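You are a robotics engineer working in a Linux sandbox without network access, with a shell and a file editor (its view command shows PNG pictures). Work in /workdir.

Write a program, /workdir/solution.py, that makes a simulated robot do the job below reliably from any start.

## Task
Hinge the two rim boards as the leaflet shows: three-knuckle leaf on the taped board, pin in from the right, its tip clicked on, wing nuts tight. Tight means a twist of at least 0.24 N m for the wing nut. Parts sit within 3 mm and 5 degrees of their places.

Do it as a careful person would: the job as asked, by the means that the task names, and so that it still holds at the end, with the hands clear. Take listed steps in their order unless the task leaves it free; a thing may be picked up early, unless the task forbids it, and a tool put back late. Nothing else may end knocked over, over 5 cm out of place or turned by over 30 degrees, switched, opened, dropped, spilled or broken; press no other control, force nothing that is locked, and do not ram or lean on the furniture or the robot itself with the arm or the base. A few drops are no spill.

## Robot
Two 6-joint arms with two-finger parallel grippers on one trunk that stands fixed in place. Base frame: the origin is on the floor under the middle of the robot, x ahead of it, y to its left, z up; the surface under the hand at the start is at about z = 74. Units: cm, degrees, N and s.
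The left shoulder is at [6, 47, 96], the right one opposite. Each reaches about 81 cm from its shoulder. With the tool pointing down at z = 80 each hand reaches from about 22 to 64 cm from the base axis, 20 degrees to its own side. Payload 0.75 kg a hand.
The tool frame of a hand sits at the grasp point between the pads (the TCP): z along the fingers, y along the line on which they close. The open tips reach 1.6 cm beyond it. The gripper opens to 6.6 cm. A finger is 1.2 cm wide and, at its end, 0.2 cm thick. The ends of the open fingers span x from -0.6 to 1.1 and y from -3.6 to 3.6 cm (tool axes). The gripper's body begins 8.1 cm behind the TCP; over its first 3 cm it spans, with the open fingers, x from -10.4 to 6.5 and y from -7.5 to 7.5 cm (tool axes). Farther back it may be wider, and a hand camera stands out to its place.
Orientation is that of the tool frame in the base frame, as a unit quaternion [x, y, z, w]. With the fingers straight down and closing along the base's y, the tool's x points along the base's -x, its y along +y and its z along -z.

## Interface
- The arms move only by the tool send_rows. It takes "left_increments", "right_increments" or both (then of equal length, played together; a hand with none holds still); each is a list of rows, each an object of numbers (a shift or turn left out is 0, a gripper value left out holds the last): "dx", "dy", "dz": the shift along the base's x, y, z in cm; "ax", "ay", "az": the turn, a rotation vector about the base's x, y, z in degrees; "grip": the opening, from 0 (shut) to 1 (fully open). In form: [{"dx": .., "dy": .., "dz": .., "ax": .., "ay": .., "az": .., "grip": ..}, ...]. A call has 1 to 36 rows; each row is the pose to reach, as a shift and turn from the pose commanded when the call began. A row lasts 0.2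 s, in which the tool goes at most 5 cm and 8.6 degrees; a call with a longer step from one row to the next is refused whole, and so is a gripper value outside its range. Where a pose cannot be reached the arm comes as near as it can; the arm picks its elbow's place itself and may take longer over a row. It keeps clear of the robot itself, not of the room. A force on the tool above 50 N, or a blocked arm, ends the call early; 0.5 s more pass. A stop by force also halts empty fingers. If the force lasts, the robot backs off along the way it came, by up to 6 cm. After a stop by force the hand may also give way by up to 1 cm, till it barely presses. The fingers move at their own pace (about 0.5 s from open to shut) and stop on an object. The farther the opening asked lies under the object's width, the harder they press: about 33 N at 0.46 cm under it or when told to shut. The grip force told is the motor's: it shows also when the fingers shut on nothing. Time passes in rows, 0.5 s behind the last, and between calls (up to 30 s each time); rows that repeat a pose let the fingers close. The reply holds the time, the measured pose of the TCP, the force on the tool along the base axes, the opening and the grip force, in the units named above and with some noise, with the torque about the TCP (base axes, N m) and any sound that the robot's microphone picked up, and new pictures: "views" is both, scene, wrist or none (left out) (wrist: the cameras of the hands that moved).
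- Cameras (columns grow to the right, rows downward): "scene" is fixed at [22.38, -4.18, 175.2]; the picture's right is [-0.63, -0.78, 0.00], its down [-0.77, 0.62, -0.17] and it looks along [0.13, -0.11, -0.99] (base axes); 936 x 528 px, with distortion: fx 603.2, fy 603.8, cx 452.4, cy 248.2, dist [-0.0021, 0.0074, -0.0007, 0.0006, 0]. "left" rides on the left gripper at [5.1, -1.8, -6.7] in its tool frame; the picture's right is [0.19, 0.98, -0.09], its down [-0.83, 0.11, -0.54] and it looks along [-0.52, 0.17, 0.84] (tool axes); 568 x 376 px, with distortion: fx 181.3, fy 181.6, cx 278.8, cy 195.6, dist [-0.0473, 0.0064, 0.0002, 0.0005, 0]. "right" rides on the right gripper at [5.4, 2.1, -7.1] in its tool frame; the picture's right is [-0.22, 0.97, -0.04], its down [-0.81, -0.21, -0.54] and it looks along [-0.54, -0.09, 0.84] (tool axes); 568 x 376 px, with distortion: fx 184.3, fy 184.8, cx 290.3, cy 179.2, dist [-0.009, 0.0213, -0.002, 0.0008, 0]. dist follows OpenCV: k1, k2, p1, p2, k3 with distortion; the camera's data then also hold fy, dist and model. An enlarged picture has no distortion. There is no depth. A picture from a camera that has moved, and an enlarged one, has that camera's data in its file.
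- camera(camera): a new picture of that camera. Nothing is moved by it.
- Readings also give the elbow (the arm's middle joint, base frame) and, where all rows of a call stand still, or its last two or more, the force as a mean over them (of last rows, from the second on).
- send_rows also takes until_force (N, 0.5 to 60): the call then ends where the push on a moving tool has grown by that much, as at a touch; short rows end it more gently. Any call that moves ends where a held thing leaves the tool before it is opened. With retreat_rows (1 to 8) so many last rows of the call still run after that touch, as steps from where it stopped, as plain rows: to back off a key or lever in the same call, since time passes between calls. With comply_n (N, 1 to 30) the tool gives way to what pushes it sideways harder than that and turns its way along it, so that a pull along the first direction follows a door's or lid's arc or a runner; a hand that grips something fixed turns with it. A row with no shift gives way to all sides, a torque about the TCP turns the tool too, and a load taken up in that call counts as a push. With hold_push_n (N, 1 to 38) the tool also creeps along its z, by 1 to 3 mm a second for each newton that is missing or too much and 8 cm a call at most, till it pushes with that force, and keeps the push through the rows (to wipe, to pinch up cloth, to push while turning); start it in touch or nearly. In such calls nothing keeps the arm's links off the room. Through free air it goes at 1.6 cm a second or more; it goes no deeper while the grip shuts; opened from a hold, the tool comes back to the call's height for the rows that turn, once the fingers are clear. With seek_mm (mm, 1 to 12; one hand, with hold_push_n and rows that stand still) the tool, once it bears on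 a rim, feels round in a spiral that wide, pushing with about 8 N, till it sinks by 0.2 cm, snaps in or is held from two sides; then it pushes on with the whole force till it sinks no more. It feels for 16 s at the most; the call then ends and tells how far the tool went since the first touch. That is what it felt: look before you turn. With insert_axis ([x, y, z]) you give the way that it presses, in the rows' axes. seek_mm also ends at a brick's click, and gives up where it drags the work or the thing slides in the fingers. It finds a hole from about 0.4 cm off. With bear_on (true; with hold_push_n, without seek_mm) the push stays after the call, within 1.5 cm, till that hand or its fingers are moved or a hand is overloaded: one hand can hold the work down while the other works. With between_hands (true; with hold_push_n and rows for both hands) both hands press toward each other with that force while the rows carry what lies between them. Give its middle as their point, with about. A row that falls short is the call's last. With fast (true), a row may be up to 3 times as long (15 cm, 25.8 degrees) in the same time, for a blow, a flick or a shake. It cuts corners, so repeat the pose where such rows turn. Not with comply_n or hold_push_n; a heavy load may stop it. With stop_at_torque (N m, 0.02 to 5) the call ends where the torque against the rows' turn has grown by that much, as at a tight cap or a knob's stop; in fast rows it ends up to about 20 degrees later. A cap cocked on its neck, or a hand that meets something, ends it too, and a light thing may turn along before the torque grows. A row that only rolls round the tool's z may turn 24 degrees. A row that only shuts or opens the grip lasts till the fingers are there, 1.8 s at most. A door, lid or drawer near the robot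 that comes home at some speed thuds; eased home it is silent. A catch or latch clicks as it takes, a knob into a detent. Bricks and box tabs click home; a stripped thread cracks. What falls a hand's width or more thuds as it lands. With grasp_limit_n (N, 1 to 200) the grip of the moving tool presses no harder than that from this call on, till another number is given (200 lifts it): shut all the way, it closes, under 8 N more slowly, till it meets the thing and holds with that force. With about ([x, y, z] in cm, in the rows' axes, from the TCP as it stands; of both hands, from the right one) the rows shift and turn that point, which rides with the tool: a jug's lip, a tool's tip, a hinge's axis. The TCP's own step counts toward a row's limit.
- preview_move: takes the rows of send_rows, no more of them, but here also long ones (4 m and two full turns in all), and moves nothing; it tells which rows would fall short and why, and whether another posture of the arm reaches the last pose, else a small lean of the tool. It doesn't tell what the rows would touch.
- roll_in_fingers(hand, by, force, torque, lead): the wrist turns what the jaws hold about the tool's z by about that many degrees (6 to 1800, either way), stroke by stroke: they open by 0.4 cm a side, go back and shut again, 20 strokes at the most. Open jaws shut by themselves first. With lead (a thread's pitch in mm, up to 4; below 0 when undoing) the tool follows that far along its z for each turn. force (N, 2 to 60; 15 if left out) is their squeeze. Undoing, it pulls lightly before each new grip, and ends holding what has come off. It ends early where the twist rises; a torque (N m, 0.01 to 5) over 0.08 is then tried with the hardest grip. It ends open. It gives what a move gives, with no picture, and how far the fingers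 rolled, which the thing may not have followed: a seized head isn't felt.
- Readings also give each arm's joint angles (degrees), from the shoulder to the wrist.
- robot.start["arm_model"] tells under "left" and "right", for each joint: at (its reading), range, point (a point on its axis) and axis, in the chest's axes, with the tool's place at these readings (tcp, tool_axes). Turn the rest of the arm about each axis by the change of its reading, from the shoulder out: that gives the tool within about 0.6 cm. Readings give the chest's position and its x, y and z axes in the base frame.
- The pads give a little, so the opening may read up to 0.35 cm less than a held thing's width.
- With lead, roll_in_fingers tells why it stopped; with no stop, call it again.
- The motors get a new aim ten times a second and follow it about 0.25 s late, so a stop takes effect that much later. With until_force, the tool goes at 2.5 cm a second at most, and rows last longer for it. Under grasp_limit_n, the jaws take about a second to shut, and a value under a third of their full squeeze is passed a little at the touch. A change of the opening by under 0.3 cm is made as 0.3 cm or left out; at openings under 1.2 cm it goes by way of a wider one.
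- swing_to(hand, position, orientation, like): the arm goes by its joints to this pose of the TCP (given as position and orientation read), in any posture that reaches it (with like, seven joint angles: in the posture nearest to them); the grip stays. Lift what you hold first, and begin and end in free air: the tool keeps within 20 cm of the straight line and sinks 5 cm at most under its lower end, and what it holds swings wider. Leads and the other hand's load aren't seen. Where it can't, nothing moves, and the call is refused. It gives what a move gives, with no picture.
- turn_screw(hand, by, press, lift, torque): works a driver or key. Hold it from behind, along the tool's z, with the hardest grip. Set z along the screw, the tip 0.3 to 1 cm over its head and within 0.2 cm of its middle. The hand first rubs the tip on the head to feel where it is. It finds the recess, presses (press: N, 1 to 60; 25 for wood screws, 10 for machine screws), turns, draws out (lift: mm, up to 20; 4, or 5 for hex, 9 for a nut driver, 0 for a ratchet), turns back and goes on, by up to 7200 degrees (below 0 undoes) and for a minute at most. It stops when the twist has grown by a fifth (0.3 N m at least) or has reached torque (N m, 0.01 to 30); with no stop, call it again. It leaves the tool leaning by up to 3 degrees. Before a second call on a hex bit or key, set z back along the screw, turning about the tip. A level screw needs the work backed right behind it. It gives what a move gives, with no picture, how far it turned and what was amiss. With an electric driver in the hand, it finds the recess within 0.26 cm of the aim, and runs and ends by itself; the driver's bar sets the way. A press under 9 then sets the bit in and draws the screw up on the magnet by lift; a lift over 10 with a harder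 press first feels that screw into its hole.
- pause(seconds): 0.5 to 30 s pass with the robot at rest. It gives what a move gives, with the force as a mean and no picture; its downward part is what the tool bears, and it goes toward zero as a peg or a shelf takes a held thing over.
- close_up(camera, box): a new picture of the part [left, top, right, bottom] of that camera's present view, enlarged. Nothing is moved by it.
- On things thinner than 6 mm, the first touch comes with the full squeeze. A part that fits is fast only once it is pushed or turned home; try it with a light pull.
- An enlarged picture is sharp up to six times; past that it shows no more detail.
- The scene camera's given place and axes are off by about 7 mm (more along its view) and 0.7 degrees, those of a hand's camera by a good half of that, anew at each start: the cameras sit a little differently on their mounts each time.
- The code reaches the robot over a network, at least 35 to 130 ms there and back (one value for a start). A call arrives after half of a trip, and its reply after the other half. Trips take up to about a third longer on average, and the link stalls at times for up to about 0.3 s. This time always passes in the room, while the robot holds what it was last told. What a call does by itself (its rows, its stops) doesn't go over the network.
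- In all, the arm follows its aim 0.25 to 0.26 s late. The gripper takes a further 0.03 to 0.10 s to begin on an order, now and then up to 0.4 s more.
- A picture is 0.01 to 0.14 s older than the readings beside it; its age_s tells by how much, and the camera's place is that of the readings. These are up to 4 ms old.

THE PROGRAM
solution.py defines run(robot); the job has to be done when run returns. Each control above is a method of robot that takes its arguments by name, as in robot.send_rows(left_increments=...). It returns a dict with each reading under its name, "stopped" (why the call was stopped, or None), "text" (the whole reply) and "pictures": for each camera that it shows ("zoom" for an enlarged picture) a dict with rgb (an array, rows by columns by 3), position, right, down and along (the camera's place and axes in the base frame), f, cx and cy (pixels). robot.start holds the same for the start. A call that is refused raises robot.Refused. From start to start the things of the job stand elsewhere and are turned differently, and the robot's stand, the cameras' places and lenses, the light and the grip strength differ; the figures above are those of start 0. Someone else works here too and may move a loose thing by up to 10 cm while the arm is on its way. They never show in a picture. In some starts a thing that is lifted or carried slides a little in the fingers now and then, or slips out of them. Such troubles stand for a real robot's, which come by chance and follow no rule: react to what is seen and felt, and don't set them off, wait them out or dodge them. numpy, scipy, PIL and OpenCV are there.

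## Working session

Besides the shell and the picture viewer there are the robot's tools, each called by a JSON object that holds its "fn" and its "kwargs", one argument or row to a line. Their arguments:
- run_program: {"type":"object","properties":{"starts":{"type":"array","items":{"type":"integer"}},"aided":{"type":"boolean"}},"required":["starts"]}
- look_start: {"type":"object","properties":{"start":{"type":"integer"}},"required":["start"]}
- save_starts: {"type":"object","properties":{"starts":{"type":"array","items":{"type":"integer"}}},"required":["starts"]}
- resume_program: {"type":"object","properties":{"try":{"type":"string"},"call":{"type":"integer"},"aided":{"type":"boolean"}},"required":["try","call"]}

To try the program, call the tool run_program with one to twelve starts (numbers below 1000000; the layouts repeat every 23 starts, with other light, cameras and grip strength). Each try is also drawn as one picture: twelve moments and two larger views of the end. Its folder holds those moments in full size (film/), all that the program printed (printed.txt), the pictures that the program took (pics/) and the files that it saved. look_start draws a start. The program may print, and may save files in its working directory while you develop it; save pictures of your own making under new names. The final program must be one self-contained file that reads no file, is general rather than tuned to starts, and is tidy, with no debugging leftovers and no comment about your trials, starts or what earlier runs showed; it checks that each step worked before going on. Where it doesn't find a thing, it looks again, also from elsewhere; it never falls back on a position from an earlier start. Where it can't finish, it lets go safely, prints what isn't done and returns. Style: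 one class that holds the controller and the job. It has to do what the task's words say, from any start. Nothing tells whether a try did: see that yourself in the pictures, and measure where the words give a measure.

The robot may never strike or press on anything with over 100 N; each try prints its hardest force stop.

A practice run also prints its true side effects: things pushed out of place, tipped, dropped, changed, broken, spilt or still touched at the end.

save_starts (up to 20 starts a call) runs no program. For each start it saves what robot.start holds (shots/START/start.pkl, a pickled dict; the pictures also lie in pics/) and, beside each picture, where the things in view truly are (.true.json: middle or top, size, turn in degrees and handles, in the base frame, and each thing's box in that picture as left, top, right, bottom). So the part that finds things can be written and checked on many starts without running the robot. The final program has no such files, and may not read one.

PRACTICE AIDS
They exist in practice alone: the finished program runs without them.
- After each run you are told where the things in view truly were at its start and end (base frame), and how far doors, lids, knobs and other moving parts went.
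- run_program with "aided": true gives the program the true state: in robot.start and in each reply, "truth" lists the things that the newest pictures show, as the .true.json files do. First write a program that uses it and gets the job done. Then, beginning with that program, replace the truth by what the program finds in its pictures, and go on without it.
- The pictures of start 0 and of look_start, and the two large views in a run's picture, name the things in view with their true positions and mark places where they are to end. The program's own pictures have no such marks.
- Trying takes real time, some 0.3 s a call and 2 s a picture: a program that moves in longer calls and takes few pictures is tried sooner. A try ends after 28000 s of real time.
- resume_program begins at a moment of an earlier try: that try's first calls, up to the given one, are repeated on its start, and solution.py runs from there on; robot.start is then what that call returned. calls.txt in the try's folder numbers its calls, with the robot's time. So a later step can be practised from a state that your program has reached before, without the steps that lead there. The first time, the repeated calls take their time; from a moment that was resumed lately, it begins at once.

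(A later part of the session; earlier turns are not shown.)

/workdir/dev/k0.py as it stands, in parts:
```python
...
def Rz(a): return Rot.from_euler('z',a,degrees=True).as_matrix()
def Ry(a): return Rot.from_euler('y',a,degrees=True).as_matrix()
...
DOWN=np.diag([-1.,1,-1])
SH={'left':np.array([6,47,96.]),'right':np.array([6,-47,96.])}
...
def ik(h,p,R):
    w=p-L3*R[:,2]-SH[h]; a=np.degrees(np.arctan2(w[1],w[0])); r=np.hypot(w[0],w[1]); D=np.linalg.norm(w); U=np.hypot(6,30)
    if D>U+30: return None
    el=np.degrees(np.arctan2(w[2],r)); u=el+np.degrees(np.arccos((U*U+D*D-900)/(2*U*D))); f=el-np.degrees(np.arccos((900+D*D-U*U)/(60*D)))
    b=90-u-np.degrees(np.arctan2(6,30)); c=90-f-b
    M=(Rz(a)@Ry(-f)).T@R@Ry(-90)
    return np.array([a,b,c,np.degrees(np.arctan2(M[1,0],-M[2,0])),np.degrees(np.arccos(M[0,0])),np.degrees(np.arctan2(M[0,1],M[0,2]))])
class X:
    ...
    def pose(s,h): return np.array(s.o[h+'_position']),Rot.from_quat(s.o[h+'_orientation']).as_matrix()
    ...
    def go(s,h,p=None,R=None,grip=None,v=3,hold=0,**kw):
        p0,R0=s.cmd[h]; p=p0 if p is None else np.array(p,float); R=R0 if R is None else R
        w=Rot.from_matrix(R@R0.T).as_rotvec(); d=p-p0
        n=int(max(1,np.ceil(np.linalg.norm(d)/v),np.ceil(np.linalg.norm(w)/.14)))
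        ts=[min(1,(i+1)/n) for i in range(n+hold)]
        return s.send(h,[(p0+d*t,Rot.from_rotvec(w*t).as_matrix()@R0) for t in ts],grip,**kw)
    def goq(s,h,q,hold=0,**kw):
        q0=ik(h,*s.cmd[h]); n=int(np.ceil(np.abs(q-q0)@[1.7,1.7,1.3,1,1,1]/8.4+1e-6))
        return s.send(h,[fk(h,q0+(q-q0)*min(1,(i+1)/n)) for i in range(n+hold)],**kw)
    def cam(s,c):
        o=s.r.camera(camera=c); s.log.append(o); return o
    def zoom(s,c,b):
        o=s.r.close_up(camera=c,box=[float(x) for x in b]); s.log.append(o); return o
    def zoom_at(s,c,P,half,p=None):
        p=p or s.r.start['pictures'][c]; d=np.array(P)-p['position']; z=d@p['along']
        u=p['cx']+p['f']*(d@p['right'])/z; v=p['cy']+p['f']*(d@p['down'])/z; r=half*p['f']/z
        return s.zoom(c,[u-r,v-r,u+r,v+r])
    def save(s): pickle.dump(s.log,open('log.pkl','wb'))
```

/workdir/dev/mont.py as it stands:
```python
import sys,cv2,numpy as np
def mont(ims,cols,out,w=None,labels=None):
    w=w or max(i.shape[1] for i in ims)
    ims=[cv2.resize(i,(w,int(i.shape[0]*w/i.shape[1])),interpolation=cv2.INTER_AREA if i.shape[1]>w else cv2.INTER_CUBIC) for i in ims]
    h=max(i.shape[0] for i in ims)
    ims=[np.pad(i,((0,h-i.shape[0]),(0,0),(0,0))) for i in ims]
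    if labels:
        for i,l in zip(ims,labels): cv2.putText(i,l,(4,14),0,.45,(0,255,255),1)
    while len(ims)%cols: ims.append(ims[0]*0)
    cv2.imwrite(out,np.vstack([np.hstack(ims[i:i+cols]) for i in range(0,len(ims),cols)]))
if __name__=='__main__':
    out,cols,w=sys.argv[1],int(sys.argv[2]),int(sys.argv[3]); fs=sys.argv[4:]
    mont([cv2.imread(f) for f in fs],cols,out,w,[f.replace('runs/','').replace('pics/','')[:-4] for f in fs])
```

{"fn": "run_program", "kwargs": {
  "starts": [0],
  "aided": true
}}

```text
start 0: the program ran to its end; ended at 73 s after 41 calls; force stops 0; side effects: none; picture: runs/008_start0/film.png
truly, at the start (base frame, cm): three-knuckle stage hinge leaf middle [39.2, 6.2, 76.5], turned 98.0 degrees; two-knuckle stage hinge leaf middle [49.8, 1.9, 76.5], turned 103.0 degrees; ball-head pin middle [32.1, -16.1, 75.4], turned -29.0 degrees; pin tip middle [38.1, -4.3, 74.7], turned 93.0 degrees; wing nut middle [38.1, -30.6, 74.6], turned 141.0 degrees; wing nut middle [27.6, -30.3, 74.6], turned 11.0 degrees; wing nut middle [46.8, -37.0, 74.6], turned -66.0 degrees; wing nut middle [51.3, -44.2, 74.6], turned -33.0 degrees; pin rest middle [32.0, -16.3, 74.9], turned -119.0 degrees; leaf rest middle [45.0, 3.4, 74.9], turned -110.0 degrees; cross screwdriver middle [47.0, 15.8, 75.4], turned -44.0 degrees; cross-head screw middle [54.7, 22.8, 75.9], turned -79.0 degrees; wedge middle [44.0, 30.8, 74.8], turned -55.0 degrees; cross-head screw middle [58.0, 23.4, 75.9], turned -79.0 degrees; screw block middle [59.7, 23.7, 74.9], turned -79.0 degrees
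truly, at the end (base frame, cm): three-knuckle stage hinge leaf middle [39.2, 6.2, 76.5], turned 98.0 degrees; two-knuckle stage hinge leaf middle [49.8, 1.9, 76.5], turned 103.0 degrees; ball-head pin middle [32.1, -16.1, 75.4], turned -29.0 degrees; pin tip middle [38.1, -4.3, 74.7], turned 93.0 degrees; wing nut middle [38.1, -30.6, 74.6], turned 141.0 degrees; wing nut middle [27.6, -30.3, 74.6], turned 11.0 degrees; wing nut middle [46.8, -37.0, 74.6], turned -66.0 degrees; wing nut middle [51.3, -44.2, 74.6], turned -33.0 degrees; leaf rest middle [45.0, 3.4, 74.9], turned -110.0 degrees; leaflet middle [71.3, -15.5, 86.7], turned -93.0 degrees; pin rest middle [32.0, -16.3, 74.9], turned -119.0 degrees; cross screwdriver middle [47.0, 15.8, 75.4], turned -44.0 degrees; cross-head screw middle [54.7, 22.8, 75.9], turned -79.0 degrees; cross-head screw middle [58.0, 23.4, 75.9], turned -79.0 degrees; screw block middle [59.7, 23.7, 74.9], turned -79.0 degrees; cross-head screw middle [61.4, 24.1, 75.9], turned -79.0 degrees
```

```bash
cd /workdir && R=$(ls -d runs/* | tail -1); cat $R/out.txt | sed -E 's/ +/ /g' | head -50;  python3 dev/mont.py dev/b.jpg 2 700 $(ls $R/pics/*zoom*.png | tail -2)
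```

```text
a [-0.18 -0.48 1.48 0.3 -0.3 0.01] [49.65 -8.47 91.55] [-8.4, -9.4, -0.7]
zero [-0.18 -0.48 1.48 0.3 -0.3 0.01] [49.65 -8.47 91.55] [-9.3, -8.0, -0.5]
zero [-0.18 -0.48 1.48 0.3 -0.3 0.01] [49.65 -8.47 91.55] [-8.8, -8.3, 0.4]
zero [-0.18 -0.48 1.48 0.3 -0.3 0.01] [49.65 -8.47 91.55] [-9.6, -8.4, -0.4]
j0 0.01 [-0.17 -0.27 1.11 0.22 -0.24 0.08] [49.75 -8.37 91.58] [-7.4, -6.8, 0.9]
j0 0.01 [-0.18 -0.27 1.11 0.22 -0.24 0.08] [49.75 -8.37 91.58] [-7.7, -7.2, 0.7]
j0 0.01 [-0.19 -0.27 1.11 0.22 -0.24 0.08] [49.75 -8.37 91.58] [-6.8, -5.8, 1.1]
j0 0.01 [-0.23 -0.28 1.23 0.33 -0.5 -0.01] [49.77 -8.36 91.55] [-6.6, -6.4, 0.9]
j0 0.1 [-0.15 -0.22 1.13 0.14 -0.43 0.02] [49.69 -8.24 91.54] [-7.6, -7.6, 0.3]
j0 0.1 [-0.26 -0.15 1.02 0.83 -0.69 -0.7 ] [49.69 -8.05 91.59] [-2.9, -2.7, 2.7]
j0 0.1 [-0.36 -0.15 1.01 0.86 -0.68 -0.83] [49.68 -8.04 91.59] [-4.7, -5.2, 0.4]
j0 0.1 [-0.32 -0.22 1.15 0.96 -0.77 -0.86] [49.55 -7.94 91.59] [-4.7, -5.0, 0.7]
j0 0.1 [-0.25 -0.24 1.21 0.83 -0.82 -0.6 ] [49.44 -7.84 91.57] [-4.6, -4.9, 1.4]
j4 0.2 [-0.24 -0.22 1.19 0.82 -1.01 -0.59] [49.44 -7.83 91.57] [-1.7, -0.9, 2.4]
j4 0.2 [-0.13 -0.21 1.11 0.12 -0.69 -0.15] [49.39 -7.95 91.52] [-6.1, -5.8, 0.0]
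j4 0.2 [-0.08 -0.21 1.11 0.08 -0.89 -0.08] [49.36 -7.92 91.52] [-2.5, -2.8, 0.0]
j4 0.2 [-0.06 -0.12 1.12 0.06 -0.57 -0.01] [49.22 -8.02 91.33] [-10.0, -9.5, -1.8]
j4 0.2 [-0.04 -0.13 1.15 0.1 -0.8 -0.16] [49.2 -8. 91.33] [-1.9, -3.2, 1.8]
j5 0.3 [-0.04 -0.13 1.15 0.1 -0.8 -0.46] [49.2 -8. 91.33] [-1.9, -2.6, 1.1]
j5 0.3 [-0.04 -0.12 1.16 0.55 -0.71 -0.61] [49.11 -7.95 91.3 ] [-6.4, -5.9, -1.1]
j5 0.3 [-0.04 -0.12 1.16 0.55 -0.71 -0.91] [49.11 -7.95 91.3 ] [-6.0, -5.8, -0.6]
j5 0.3 [-0.03 -0.12 1.15 0.42 -0.75 -0.37] [49.13 -7.95 91.31] [-7.6, -7.2, -1.3]
back [ 0.04 -0.05 1.1 0.5 -0.41 -0.58] [49.01 -7.95 91.21] [-6.9, -7.1, 0.4]
back [-0.03 -0. 1. 0.66 -0.4 -0.62] [49.06 -7.94 91.23] [-4.4, -3.5, 1.1]
back [-0.02 -0.04 1.13 0.43 -0.55 -0.48] [49.08 -7.98 91.21] [-2.1, -2.1, 1.5]
back [-0.11 0.02 0.97 0.74 -0.64 -0.76] [49.17 -7.93 91.27] [0.4, 1.3, 1.5]
long [-0.21 0.02 0.97 0.74 -0.64 -0.76] [49.17 -7.93 91.27] [-0.9, -2.4, 2.0]
long [-0.31 0.02 0.97 0.74 -0.64 -0.76] [49.17 -7.93 91.27] [-0.5, -1.3, 1.7]
long [-0.26 -0.03 1.12 0.74 -0.91 -0.64] [49.08 -7.81 91.27] [-5.6, -5.0, -1.3]
long [-0.31 -0.03 1.12 0.7 -0.91 -0.57] [49.05 -7.78 91.27] [-5.9, -5.9, 0.3]
swing 61.2 [-0.16 0.1 1.09 0.17 -0.47 -0.2 ] [48.87 -7.77 91.09] [-8.7, -9.0, -1.3]
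swing 62.0 [-0.16 0.27 0.9 -0.17 0.01 0.13] [48.8 -7.8 90.96] [-9.2, -9.2, -1.1]
swing 62.8 [-0.15 0.3 0.84 -0.06 0.1 0.29] [48.71 -7.7 90.96] [-8.8, -9.0, -0.7]
swing 63.6 [-0.12 0.31 0.81 -0.22 0.17 0.29] [48.64 -7.64 90.95] [-9.1, -9.6, -0.3]
every row is in reach
right hand would fall short: row 1 (row 1: joint 4 at its end (1 is at the shoulder); short by 96.1 cm and 1.0 degrees; no clear posture reaches the last pose from here)
```

View /workdir/dev/b.jpg

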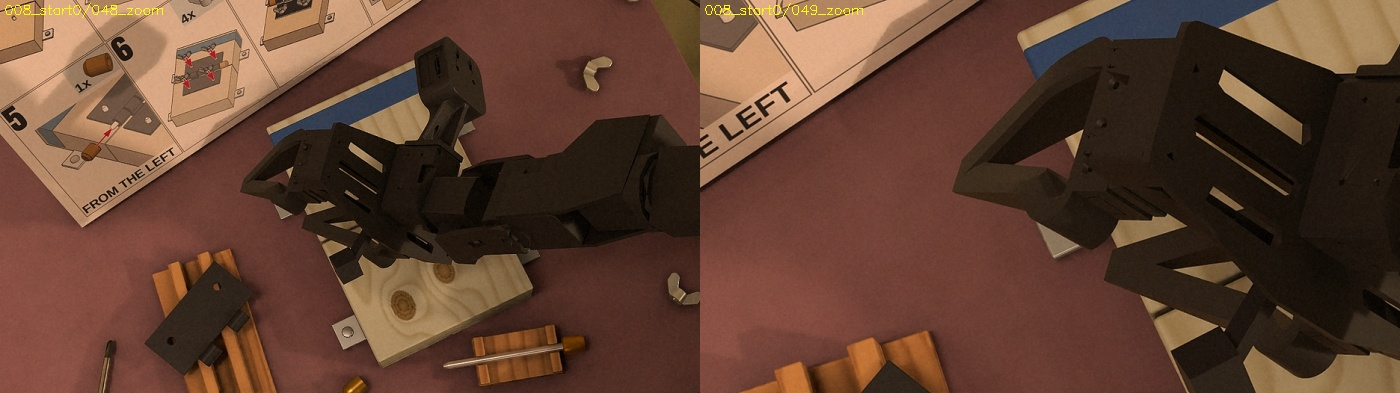

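```bash
cd /workdir && cat dev/k0.py - > solution.py <<'E'
import sys
def run(robot):
    sys.stdout=open('out.txt','w')
    np.set_printoptions(precision=2,suppress=True,linewidth=200)
    x=X(robot); mount={}
    for h in ('left','right'):
        p,R=x.pose(h); c=robot.start['pictures'][h]
        mount[h]={k:R.T@(c[k]-(p if k=='position' else 0)) for k in ('position','right','down','along')}
    def wz(h,P,half):
        p,R=x.pose(h); c=dict(robot.start['pictures'][h])
        for k,v in mount[h].items(): c[k]=R@v+(p if k=='position' else 0)
        try: x.zoom_at(h,P,half,c)
        except robot.Refused as e: print(e)
    x.go('left',[30,45,110],DOWN); x.go('right',[28,-50,110],DOWN)
    t=x.cam('scene')['truth']
    s0=abs(robot.start['left_position'][0]-28.86)<.1
    B=np.array([48.5,-16,78.]) if s0 else np.array([50.3,3,78.])
    x.zoom_at('scene',B,12)
    for k in t:
        if k['name'] in('wing nut','pin tip'): x.zoom_at('scene',k['centre'],5)
        if 'hinge leaf' in k['name'] or 'ball' in k['name']: x.zoom_at('scene',k['centre'],7)
    for h in (['right'] if s0 else ['left','right']):
        az=np.degrees(np.arctan2(*(B-SH[h])[1::-1]))
        x.goq(h,ik(h,B+[-10,0,22],Rz(az)@Ry(-30)@DOWN))
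        P=[(0,30,0,14),(0,35,0,6),(20,40,0,6),(-20,40,0,6),(0,35,90,10),(0,35,165,14),(0,35,165,6),(-25,40,180,6),(0,45,160,6),(0,35,0,10),(0,35,-90,10),(0,35,-165,6),(25,40,180,6)]
        if s0: P+=[(0,0,-160,6),(0,0,-60,6),(0,0,0,6),(0,0,90,6)]
        for a,tl,r,z in P:
            q=ik(h,B+[0,0,z],Rz(az+a)@Ry(-tl)@DOWN@Rz(r))
            if q is None: print('no',h,a,tl,r,z); continue
            x.goq(h,q,hold=2); o=x.zoom(h,[84,30,484,300]); o['hand']=h; o['pose']=x.pose(h)
        if s0:
            for P,a,tl in [([38.1,-30.6,74.6],50,0),([38.1,-30.6,74.6],140,25),([38.1,-30.6,74.6],50,25),([38.1,-4.3,74.7],20,15),([39.2,6.2,76.5],98,25)]:
                P=np.array(P); x.go(h,x.cmd[h][0]+[0,0,5]); R=Rz(a)@Ry(-tl)@DOWN
                x.goq(h,ik(h,P+[0,0,8],R)); x.go(h,P+[0,0,6],hold=2); wz(h,P,6 if P[1]>0 else 3)
        x.goq(h,ik(h,np.array([35,20 if h=='left' else -20,100]),DOWN)); x.go(h,[28,45 if h=='left' else -45,105])
    x.save()
E
```

```text
(no output)
```

{"fn": "run_program", "kwargs": {
  "starts": [0,3],
  "aided": true
}}

```text
start 0: the program ran to its end; ended at 161 s after 75 calls; force stops 0; side effects: none; picture: runs/009_start0/film.png
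truly, at the start (base frame, cm): three-knuckle stage hinge leaf middle [39.2, 6.2, 76.5], turned 98.0 degrees; two-knuckle stage hinge leaf middle [49.8, 1.9, 76.5], turned 103.0 degrees; ball-head pin middle [32.1, -16.1, 75.4], turned -29.0 degrees; pin tip middle [38.1, -4.3, 74.7], turned 93.0 degrees; wing nut middle [38.1, -30.6, 74.6], turned 141.0 degrees; wing nut middle [27.6, -30.3, 74.6], turned 11.0 degrees; wing nut middle [46.8, -37.0, 74.6], turned -66.0 degrees; wing nut middle [51.3, -44.2, 74.6], turned -33.0 degrees; pin rest middle [32.0, -16.3, 74.9], turned -119.0 degrees; leaf rest middle [45.0, 3.4, 74.9], turned -110.0 degrees; cross screwdriver middle [47.0, 15.8, 75.4], turned -44.0 degrees; cross-head screw middle [54.7, 22.8, 75.9], turned -79.0 degrees; wedge middle [44.0, 30.8, 74.8], turned -55.0 degrees; cross-head screw middle [58.0, 23.4, 75.9], turned -79.0 degrees; screw block middle [59.7, 23.7, 74.9], turned -79.0 degrees
truly, at the end (base frame, cm): three-knuckle stage hinge leaf middle [39.2, 6.2, 76.5], turned 98.0 degrees; two-knuckle stage hinge leaf middle [49.8, 1.9, 76.5], turned 103.0 degrees; ball-head pin middle [32.1, -16.1, 75.4], turned -29.0 degrees; pin tip middle [38.1, -4.3, 74.7], turned 93.0 degrees; wing nut middle [38.1, -30.6, 74.6], turned 141.0 degrees; wing nut middle [27.6, -30.3, 74.6], turned 11.0 degrees; wing nut middle [46.8, -37.0, 74.6], turned -66.0 degrees; wing nut middle [51.3, -44.2, 74.6], turned -33.0 degrees; eye hook middle [45.6, 45.9, 76.1], turned -51.0 degrees; wedge middle [44.0, 30.8, 74.8], turned -55.0 degrees; pin rest middle [32.0, -16.3, 74.9], turned -119.0 degrees

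start 3: the program ran to its end; ended at 174 s after 77 calls; force stops 0; side effects: none; picture: runs/009_start3/film.png
truly, at the start (base frame, cm): three-knuckle stage hinge leaf middle [36.3, 24.9, 76.8], turned -56.0 degrees; two-knuckle stage hinge leaf middle [46.2, 27.0, 76.8], turned 76.0 degrees; ball-head pin middle [40.4, -15.1, 75.8], turned 1.0 degrees; pin tip middle [35.9, 5.9, 75.1], turned 147.0 degrees; wing nut middle [50.2, -16.9, 75.0], turned -45.0 degrees; wing nut middle [32.1, -9.4, 75.2], turned -50.0 degrees; wing nut middle [59.3, -9.6, 75.0], turned 49.0 degrees; wing nut middle [64.7, -19.3, 75.0], turned 33.0 degrees; pin rest middle [40.4, -15.4, 75.3], turned -89.0 degrees; leaf rest middle [41.4, 25.7, 75.2], turned -84.0 degrees; cross screwdriver middle [39.8, 34.1, 75.8], turned 10.0 degrees; screw block middle [40.5, 44.2, 75.3], turned -81.0 degrees
truly, at the end (base frame, cm): three-knuckle stage hinge leaf middle [36.3, 24.9, 76.8], turned -56.0 degrees; two-knuckle stage hinge leaf middle [46.2, 27.0, 76.8], turned 76.0 degrees; ball-head pin middle [40.4, -15.1, 75.8], turned 1.0 degrees; pin tip middle [35.9, 5.9, 75.1], turned 147.0 degrees; wing nut middle [50.2, -16.9, 75.0], turned -45.0 degrees; wing nut middle [32.1, -9.4, 75.2], turned -50.0 degrees; wing nut middle [59.3, -9.6, 75.0], turned 49.0 degrees; wing nut middle [64.7, -19.3, 75.0], turned 33.0 degrees; wedge middle [30.2, 54.5, 75.2], turned 25.0 degrees; screw block middle [40.5, 44.2, 75.3], turned -81.0 degrees; cross screwdriver middle [39.8, 34.1, 75.8], turned 10.0 degrees; eye hook middle [28.2, 67.2, 76.4], turned -77.0 degrees; leaf rest middle [41.4, 25.7, 75.2], turned -84.0 degrees; hanger block middle [38.3, 72.4, 78.5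], turned -170.0 degrees; leaflet middle [63.6, 60.0, 88.3], turned -80.0 degrees; pin rest middle [40.4, -15.4, 75.3], turned -89.0 degrees
```

```bash
cd /workdir; cat runs/009_start*/out.txt; python3 dev/mont.py dev/a.jpg 4 470 $(ls runs/009_start0/pics/*zoom*.png | tail -22 | sed -n '2p;5p;7p;18,22p') $(ls runs/009_start3/pics/*zoom*.png | sed -n '1,2p;4,7p;11p;16p')
```

```text
(no output)
```

View /workdir/dev/a.jpg

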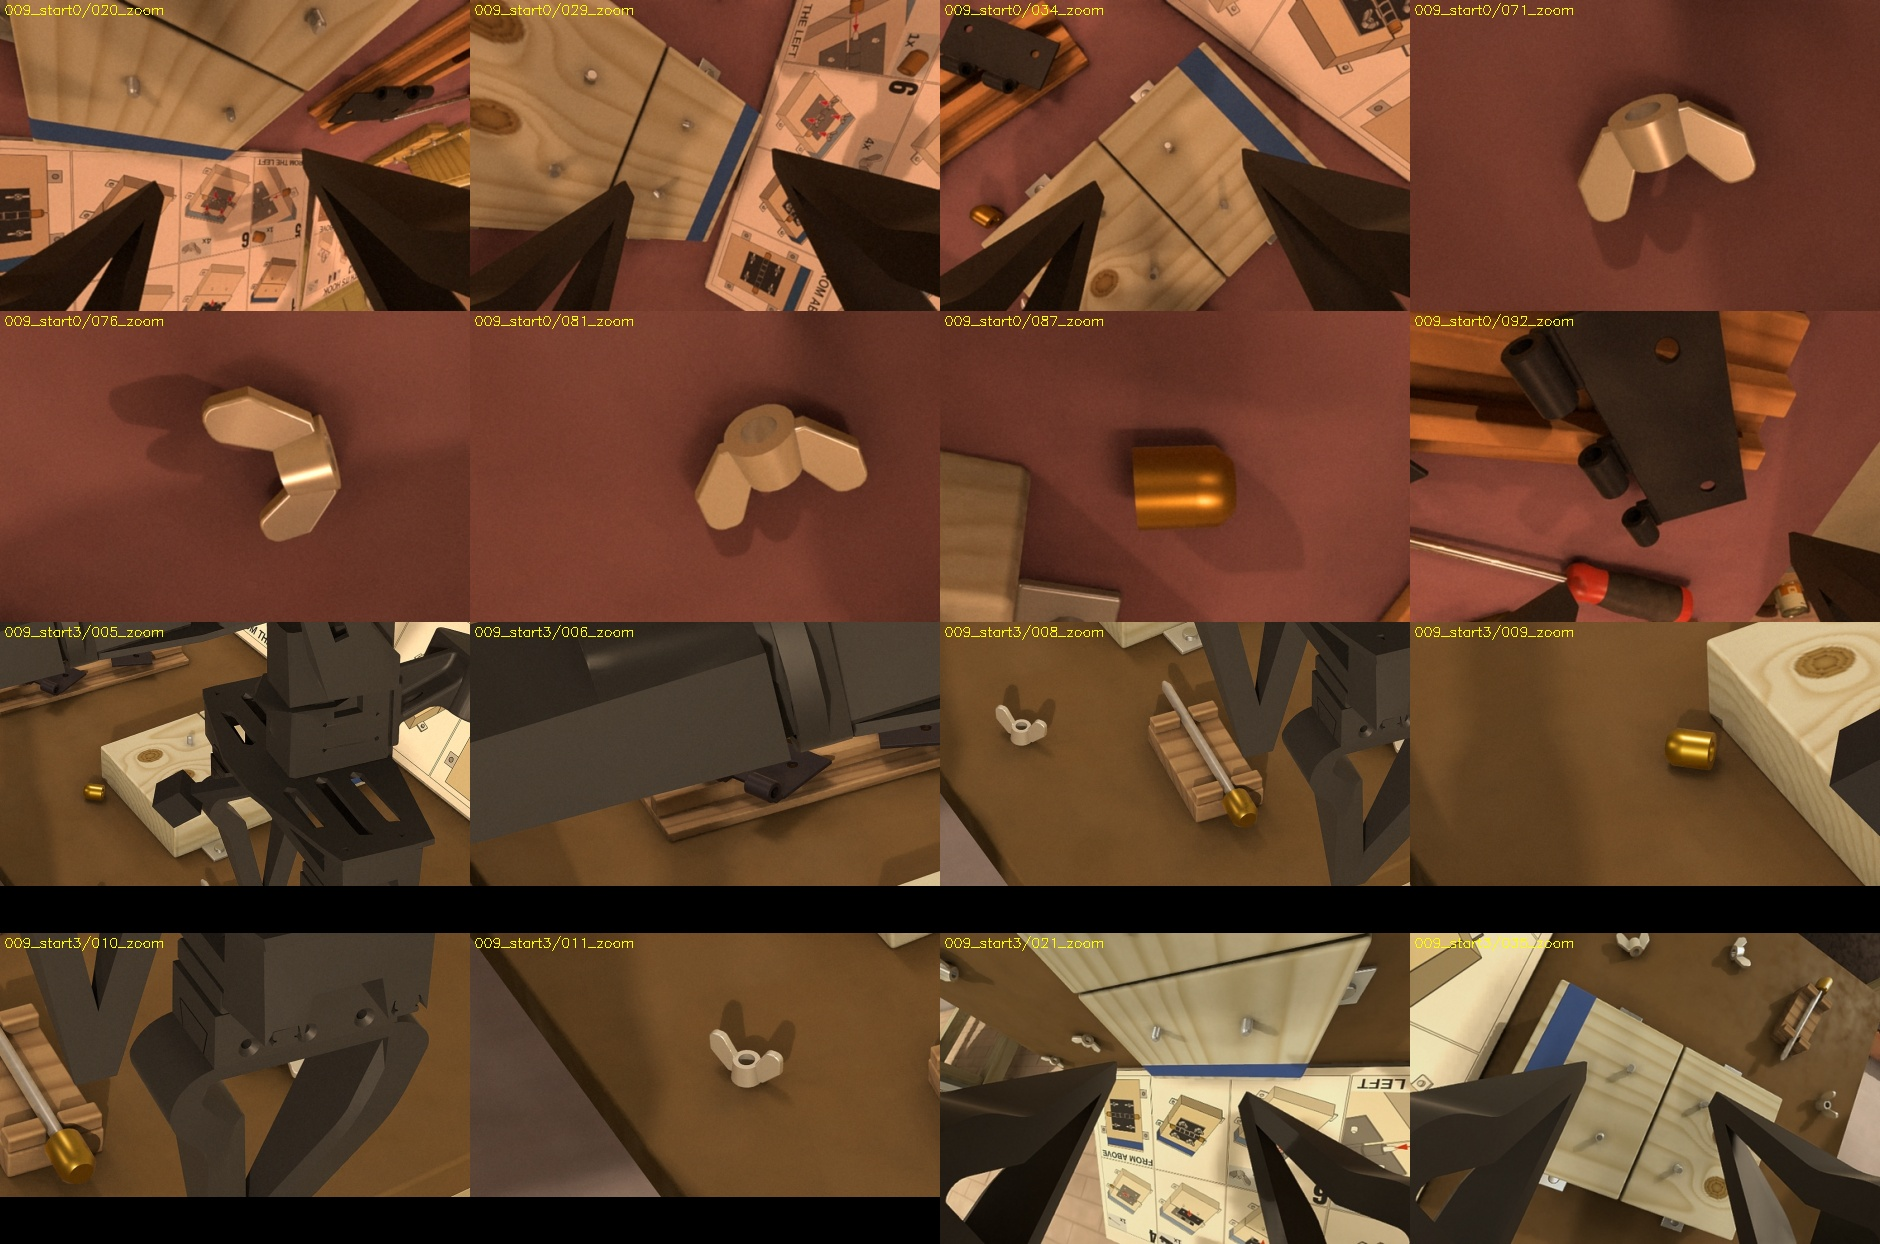

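```bash
cd /workdir && cat > dev/rect.py <<'E'
import pickle,cv2,numpy as np,sys
sys.path.insert(0,'dev')
from mont import mont
L=pickle.load(open('runs/009_start0/log.pkl','rb'))
Z=[o['pictures']['zoom'] for o in L if 'zoom' in o.get('pictures',{})]
def rect(p,c,yaw,hx,hy,ppc,tick):
    a=np.radians(yaw); ex=np.array([np.cos(a),np.sin(a),0]); ey=np.array([-np.sin(a),np.cos(a),0])
    X,Y=np.meshgrid(np.arange(-hx,hx,1/ppc),np.arange(hy,-hy,-1/ppc))
    P=np.array(c)+X[...,None]*ex+Y[...,None]*ey-p['position']; z=P@p['along']
    im=cv2.remap(p['rgb'][:,:,::-1],(p['cx']+p['f']*(P@p['right'])/z).astype('f4'),(p['cy']+p['f']*(P@p['down'])/z).astype('f4'),cv2.INTER_CUBIC)
    im=np.clip(im*1.6,0,255).astype('u1')
    for x in np.arange(-int(hx/tick),int(hx/tick)+1)*tick:
        for y in np.arange(-int(hy/tick),int(hy/tick)+1)*tick:
            cv2.circle(im,(int((x+hx)*ppc),int((hy-y)*ppc)),1 if x or y else 4,(255,255,0),-1)
    return im
ims=[rect(Z[0],[48.3,-17.1,77.4],-13,12,8,37.5,1),rect(Z[1],[39.2,5.2,76.1],98,6,4,75,1),rect(Z[2],[49.8,.9,76.1],103,6,4,75,1),rect(Z[3],[32.1,-17,75.4],61,7.5,5,60,1),rect(Z[4],[38.1,-5.2,74.7],93,3,2,150,.5),rect(Z[5],[38.1,-31.6,74.5],141,3,2,150,.5)]
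mont(ims,2,'dev/a.jpg')
E
python3 dev/rect.py
```

```text
(no output)
```

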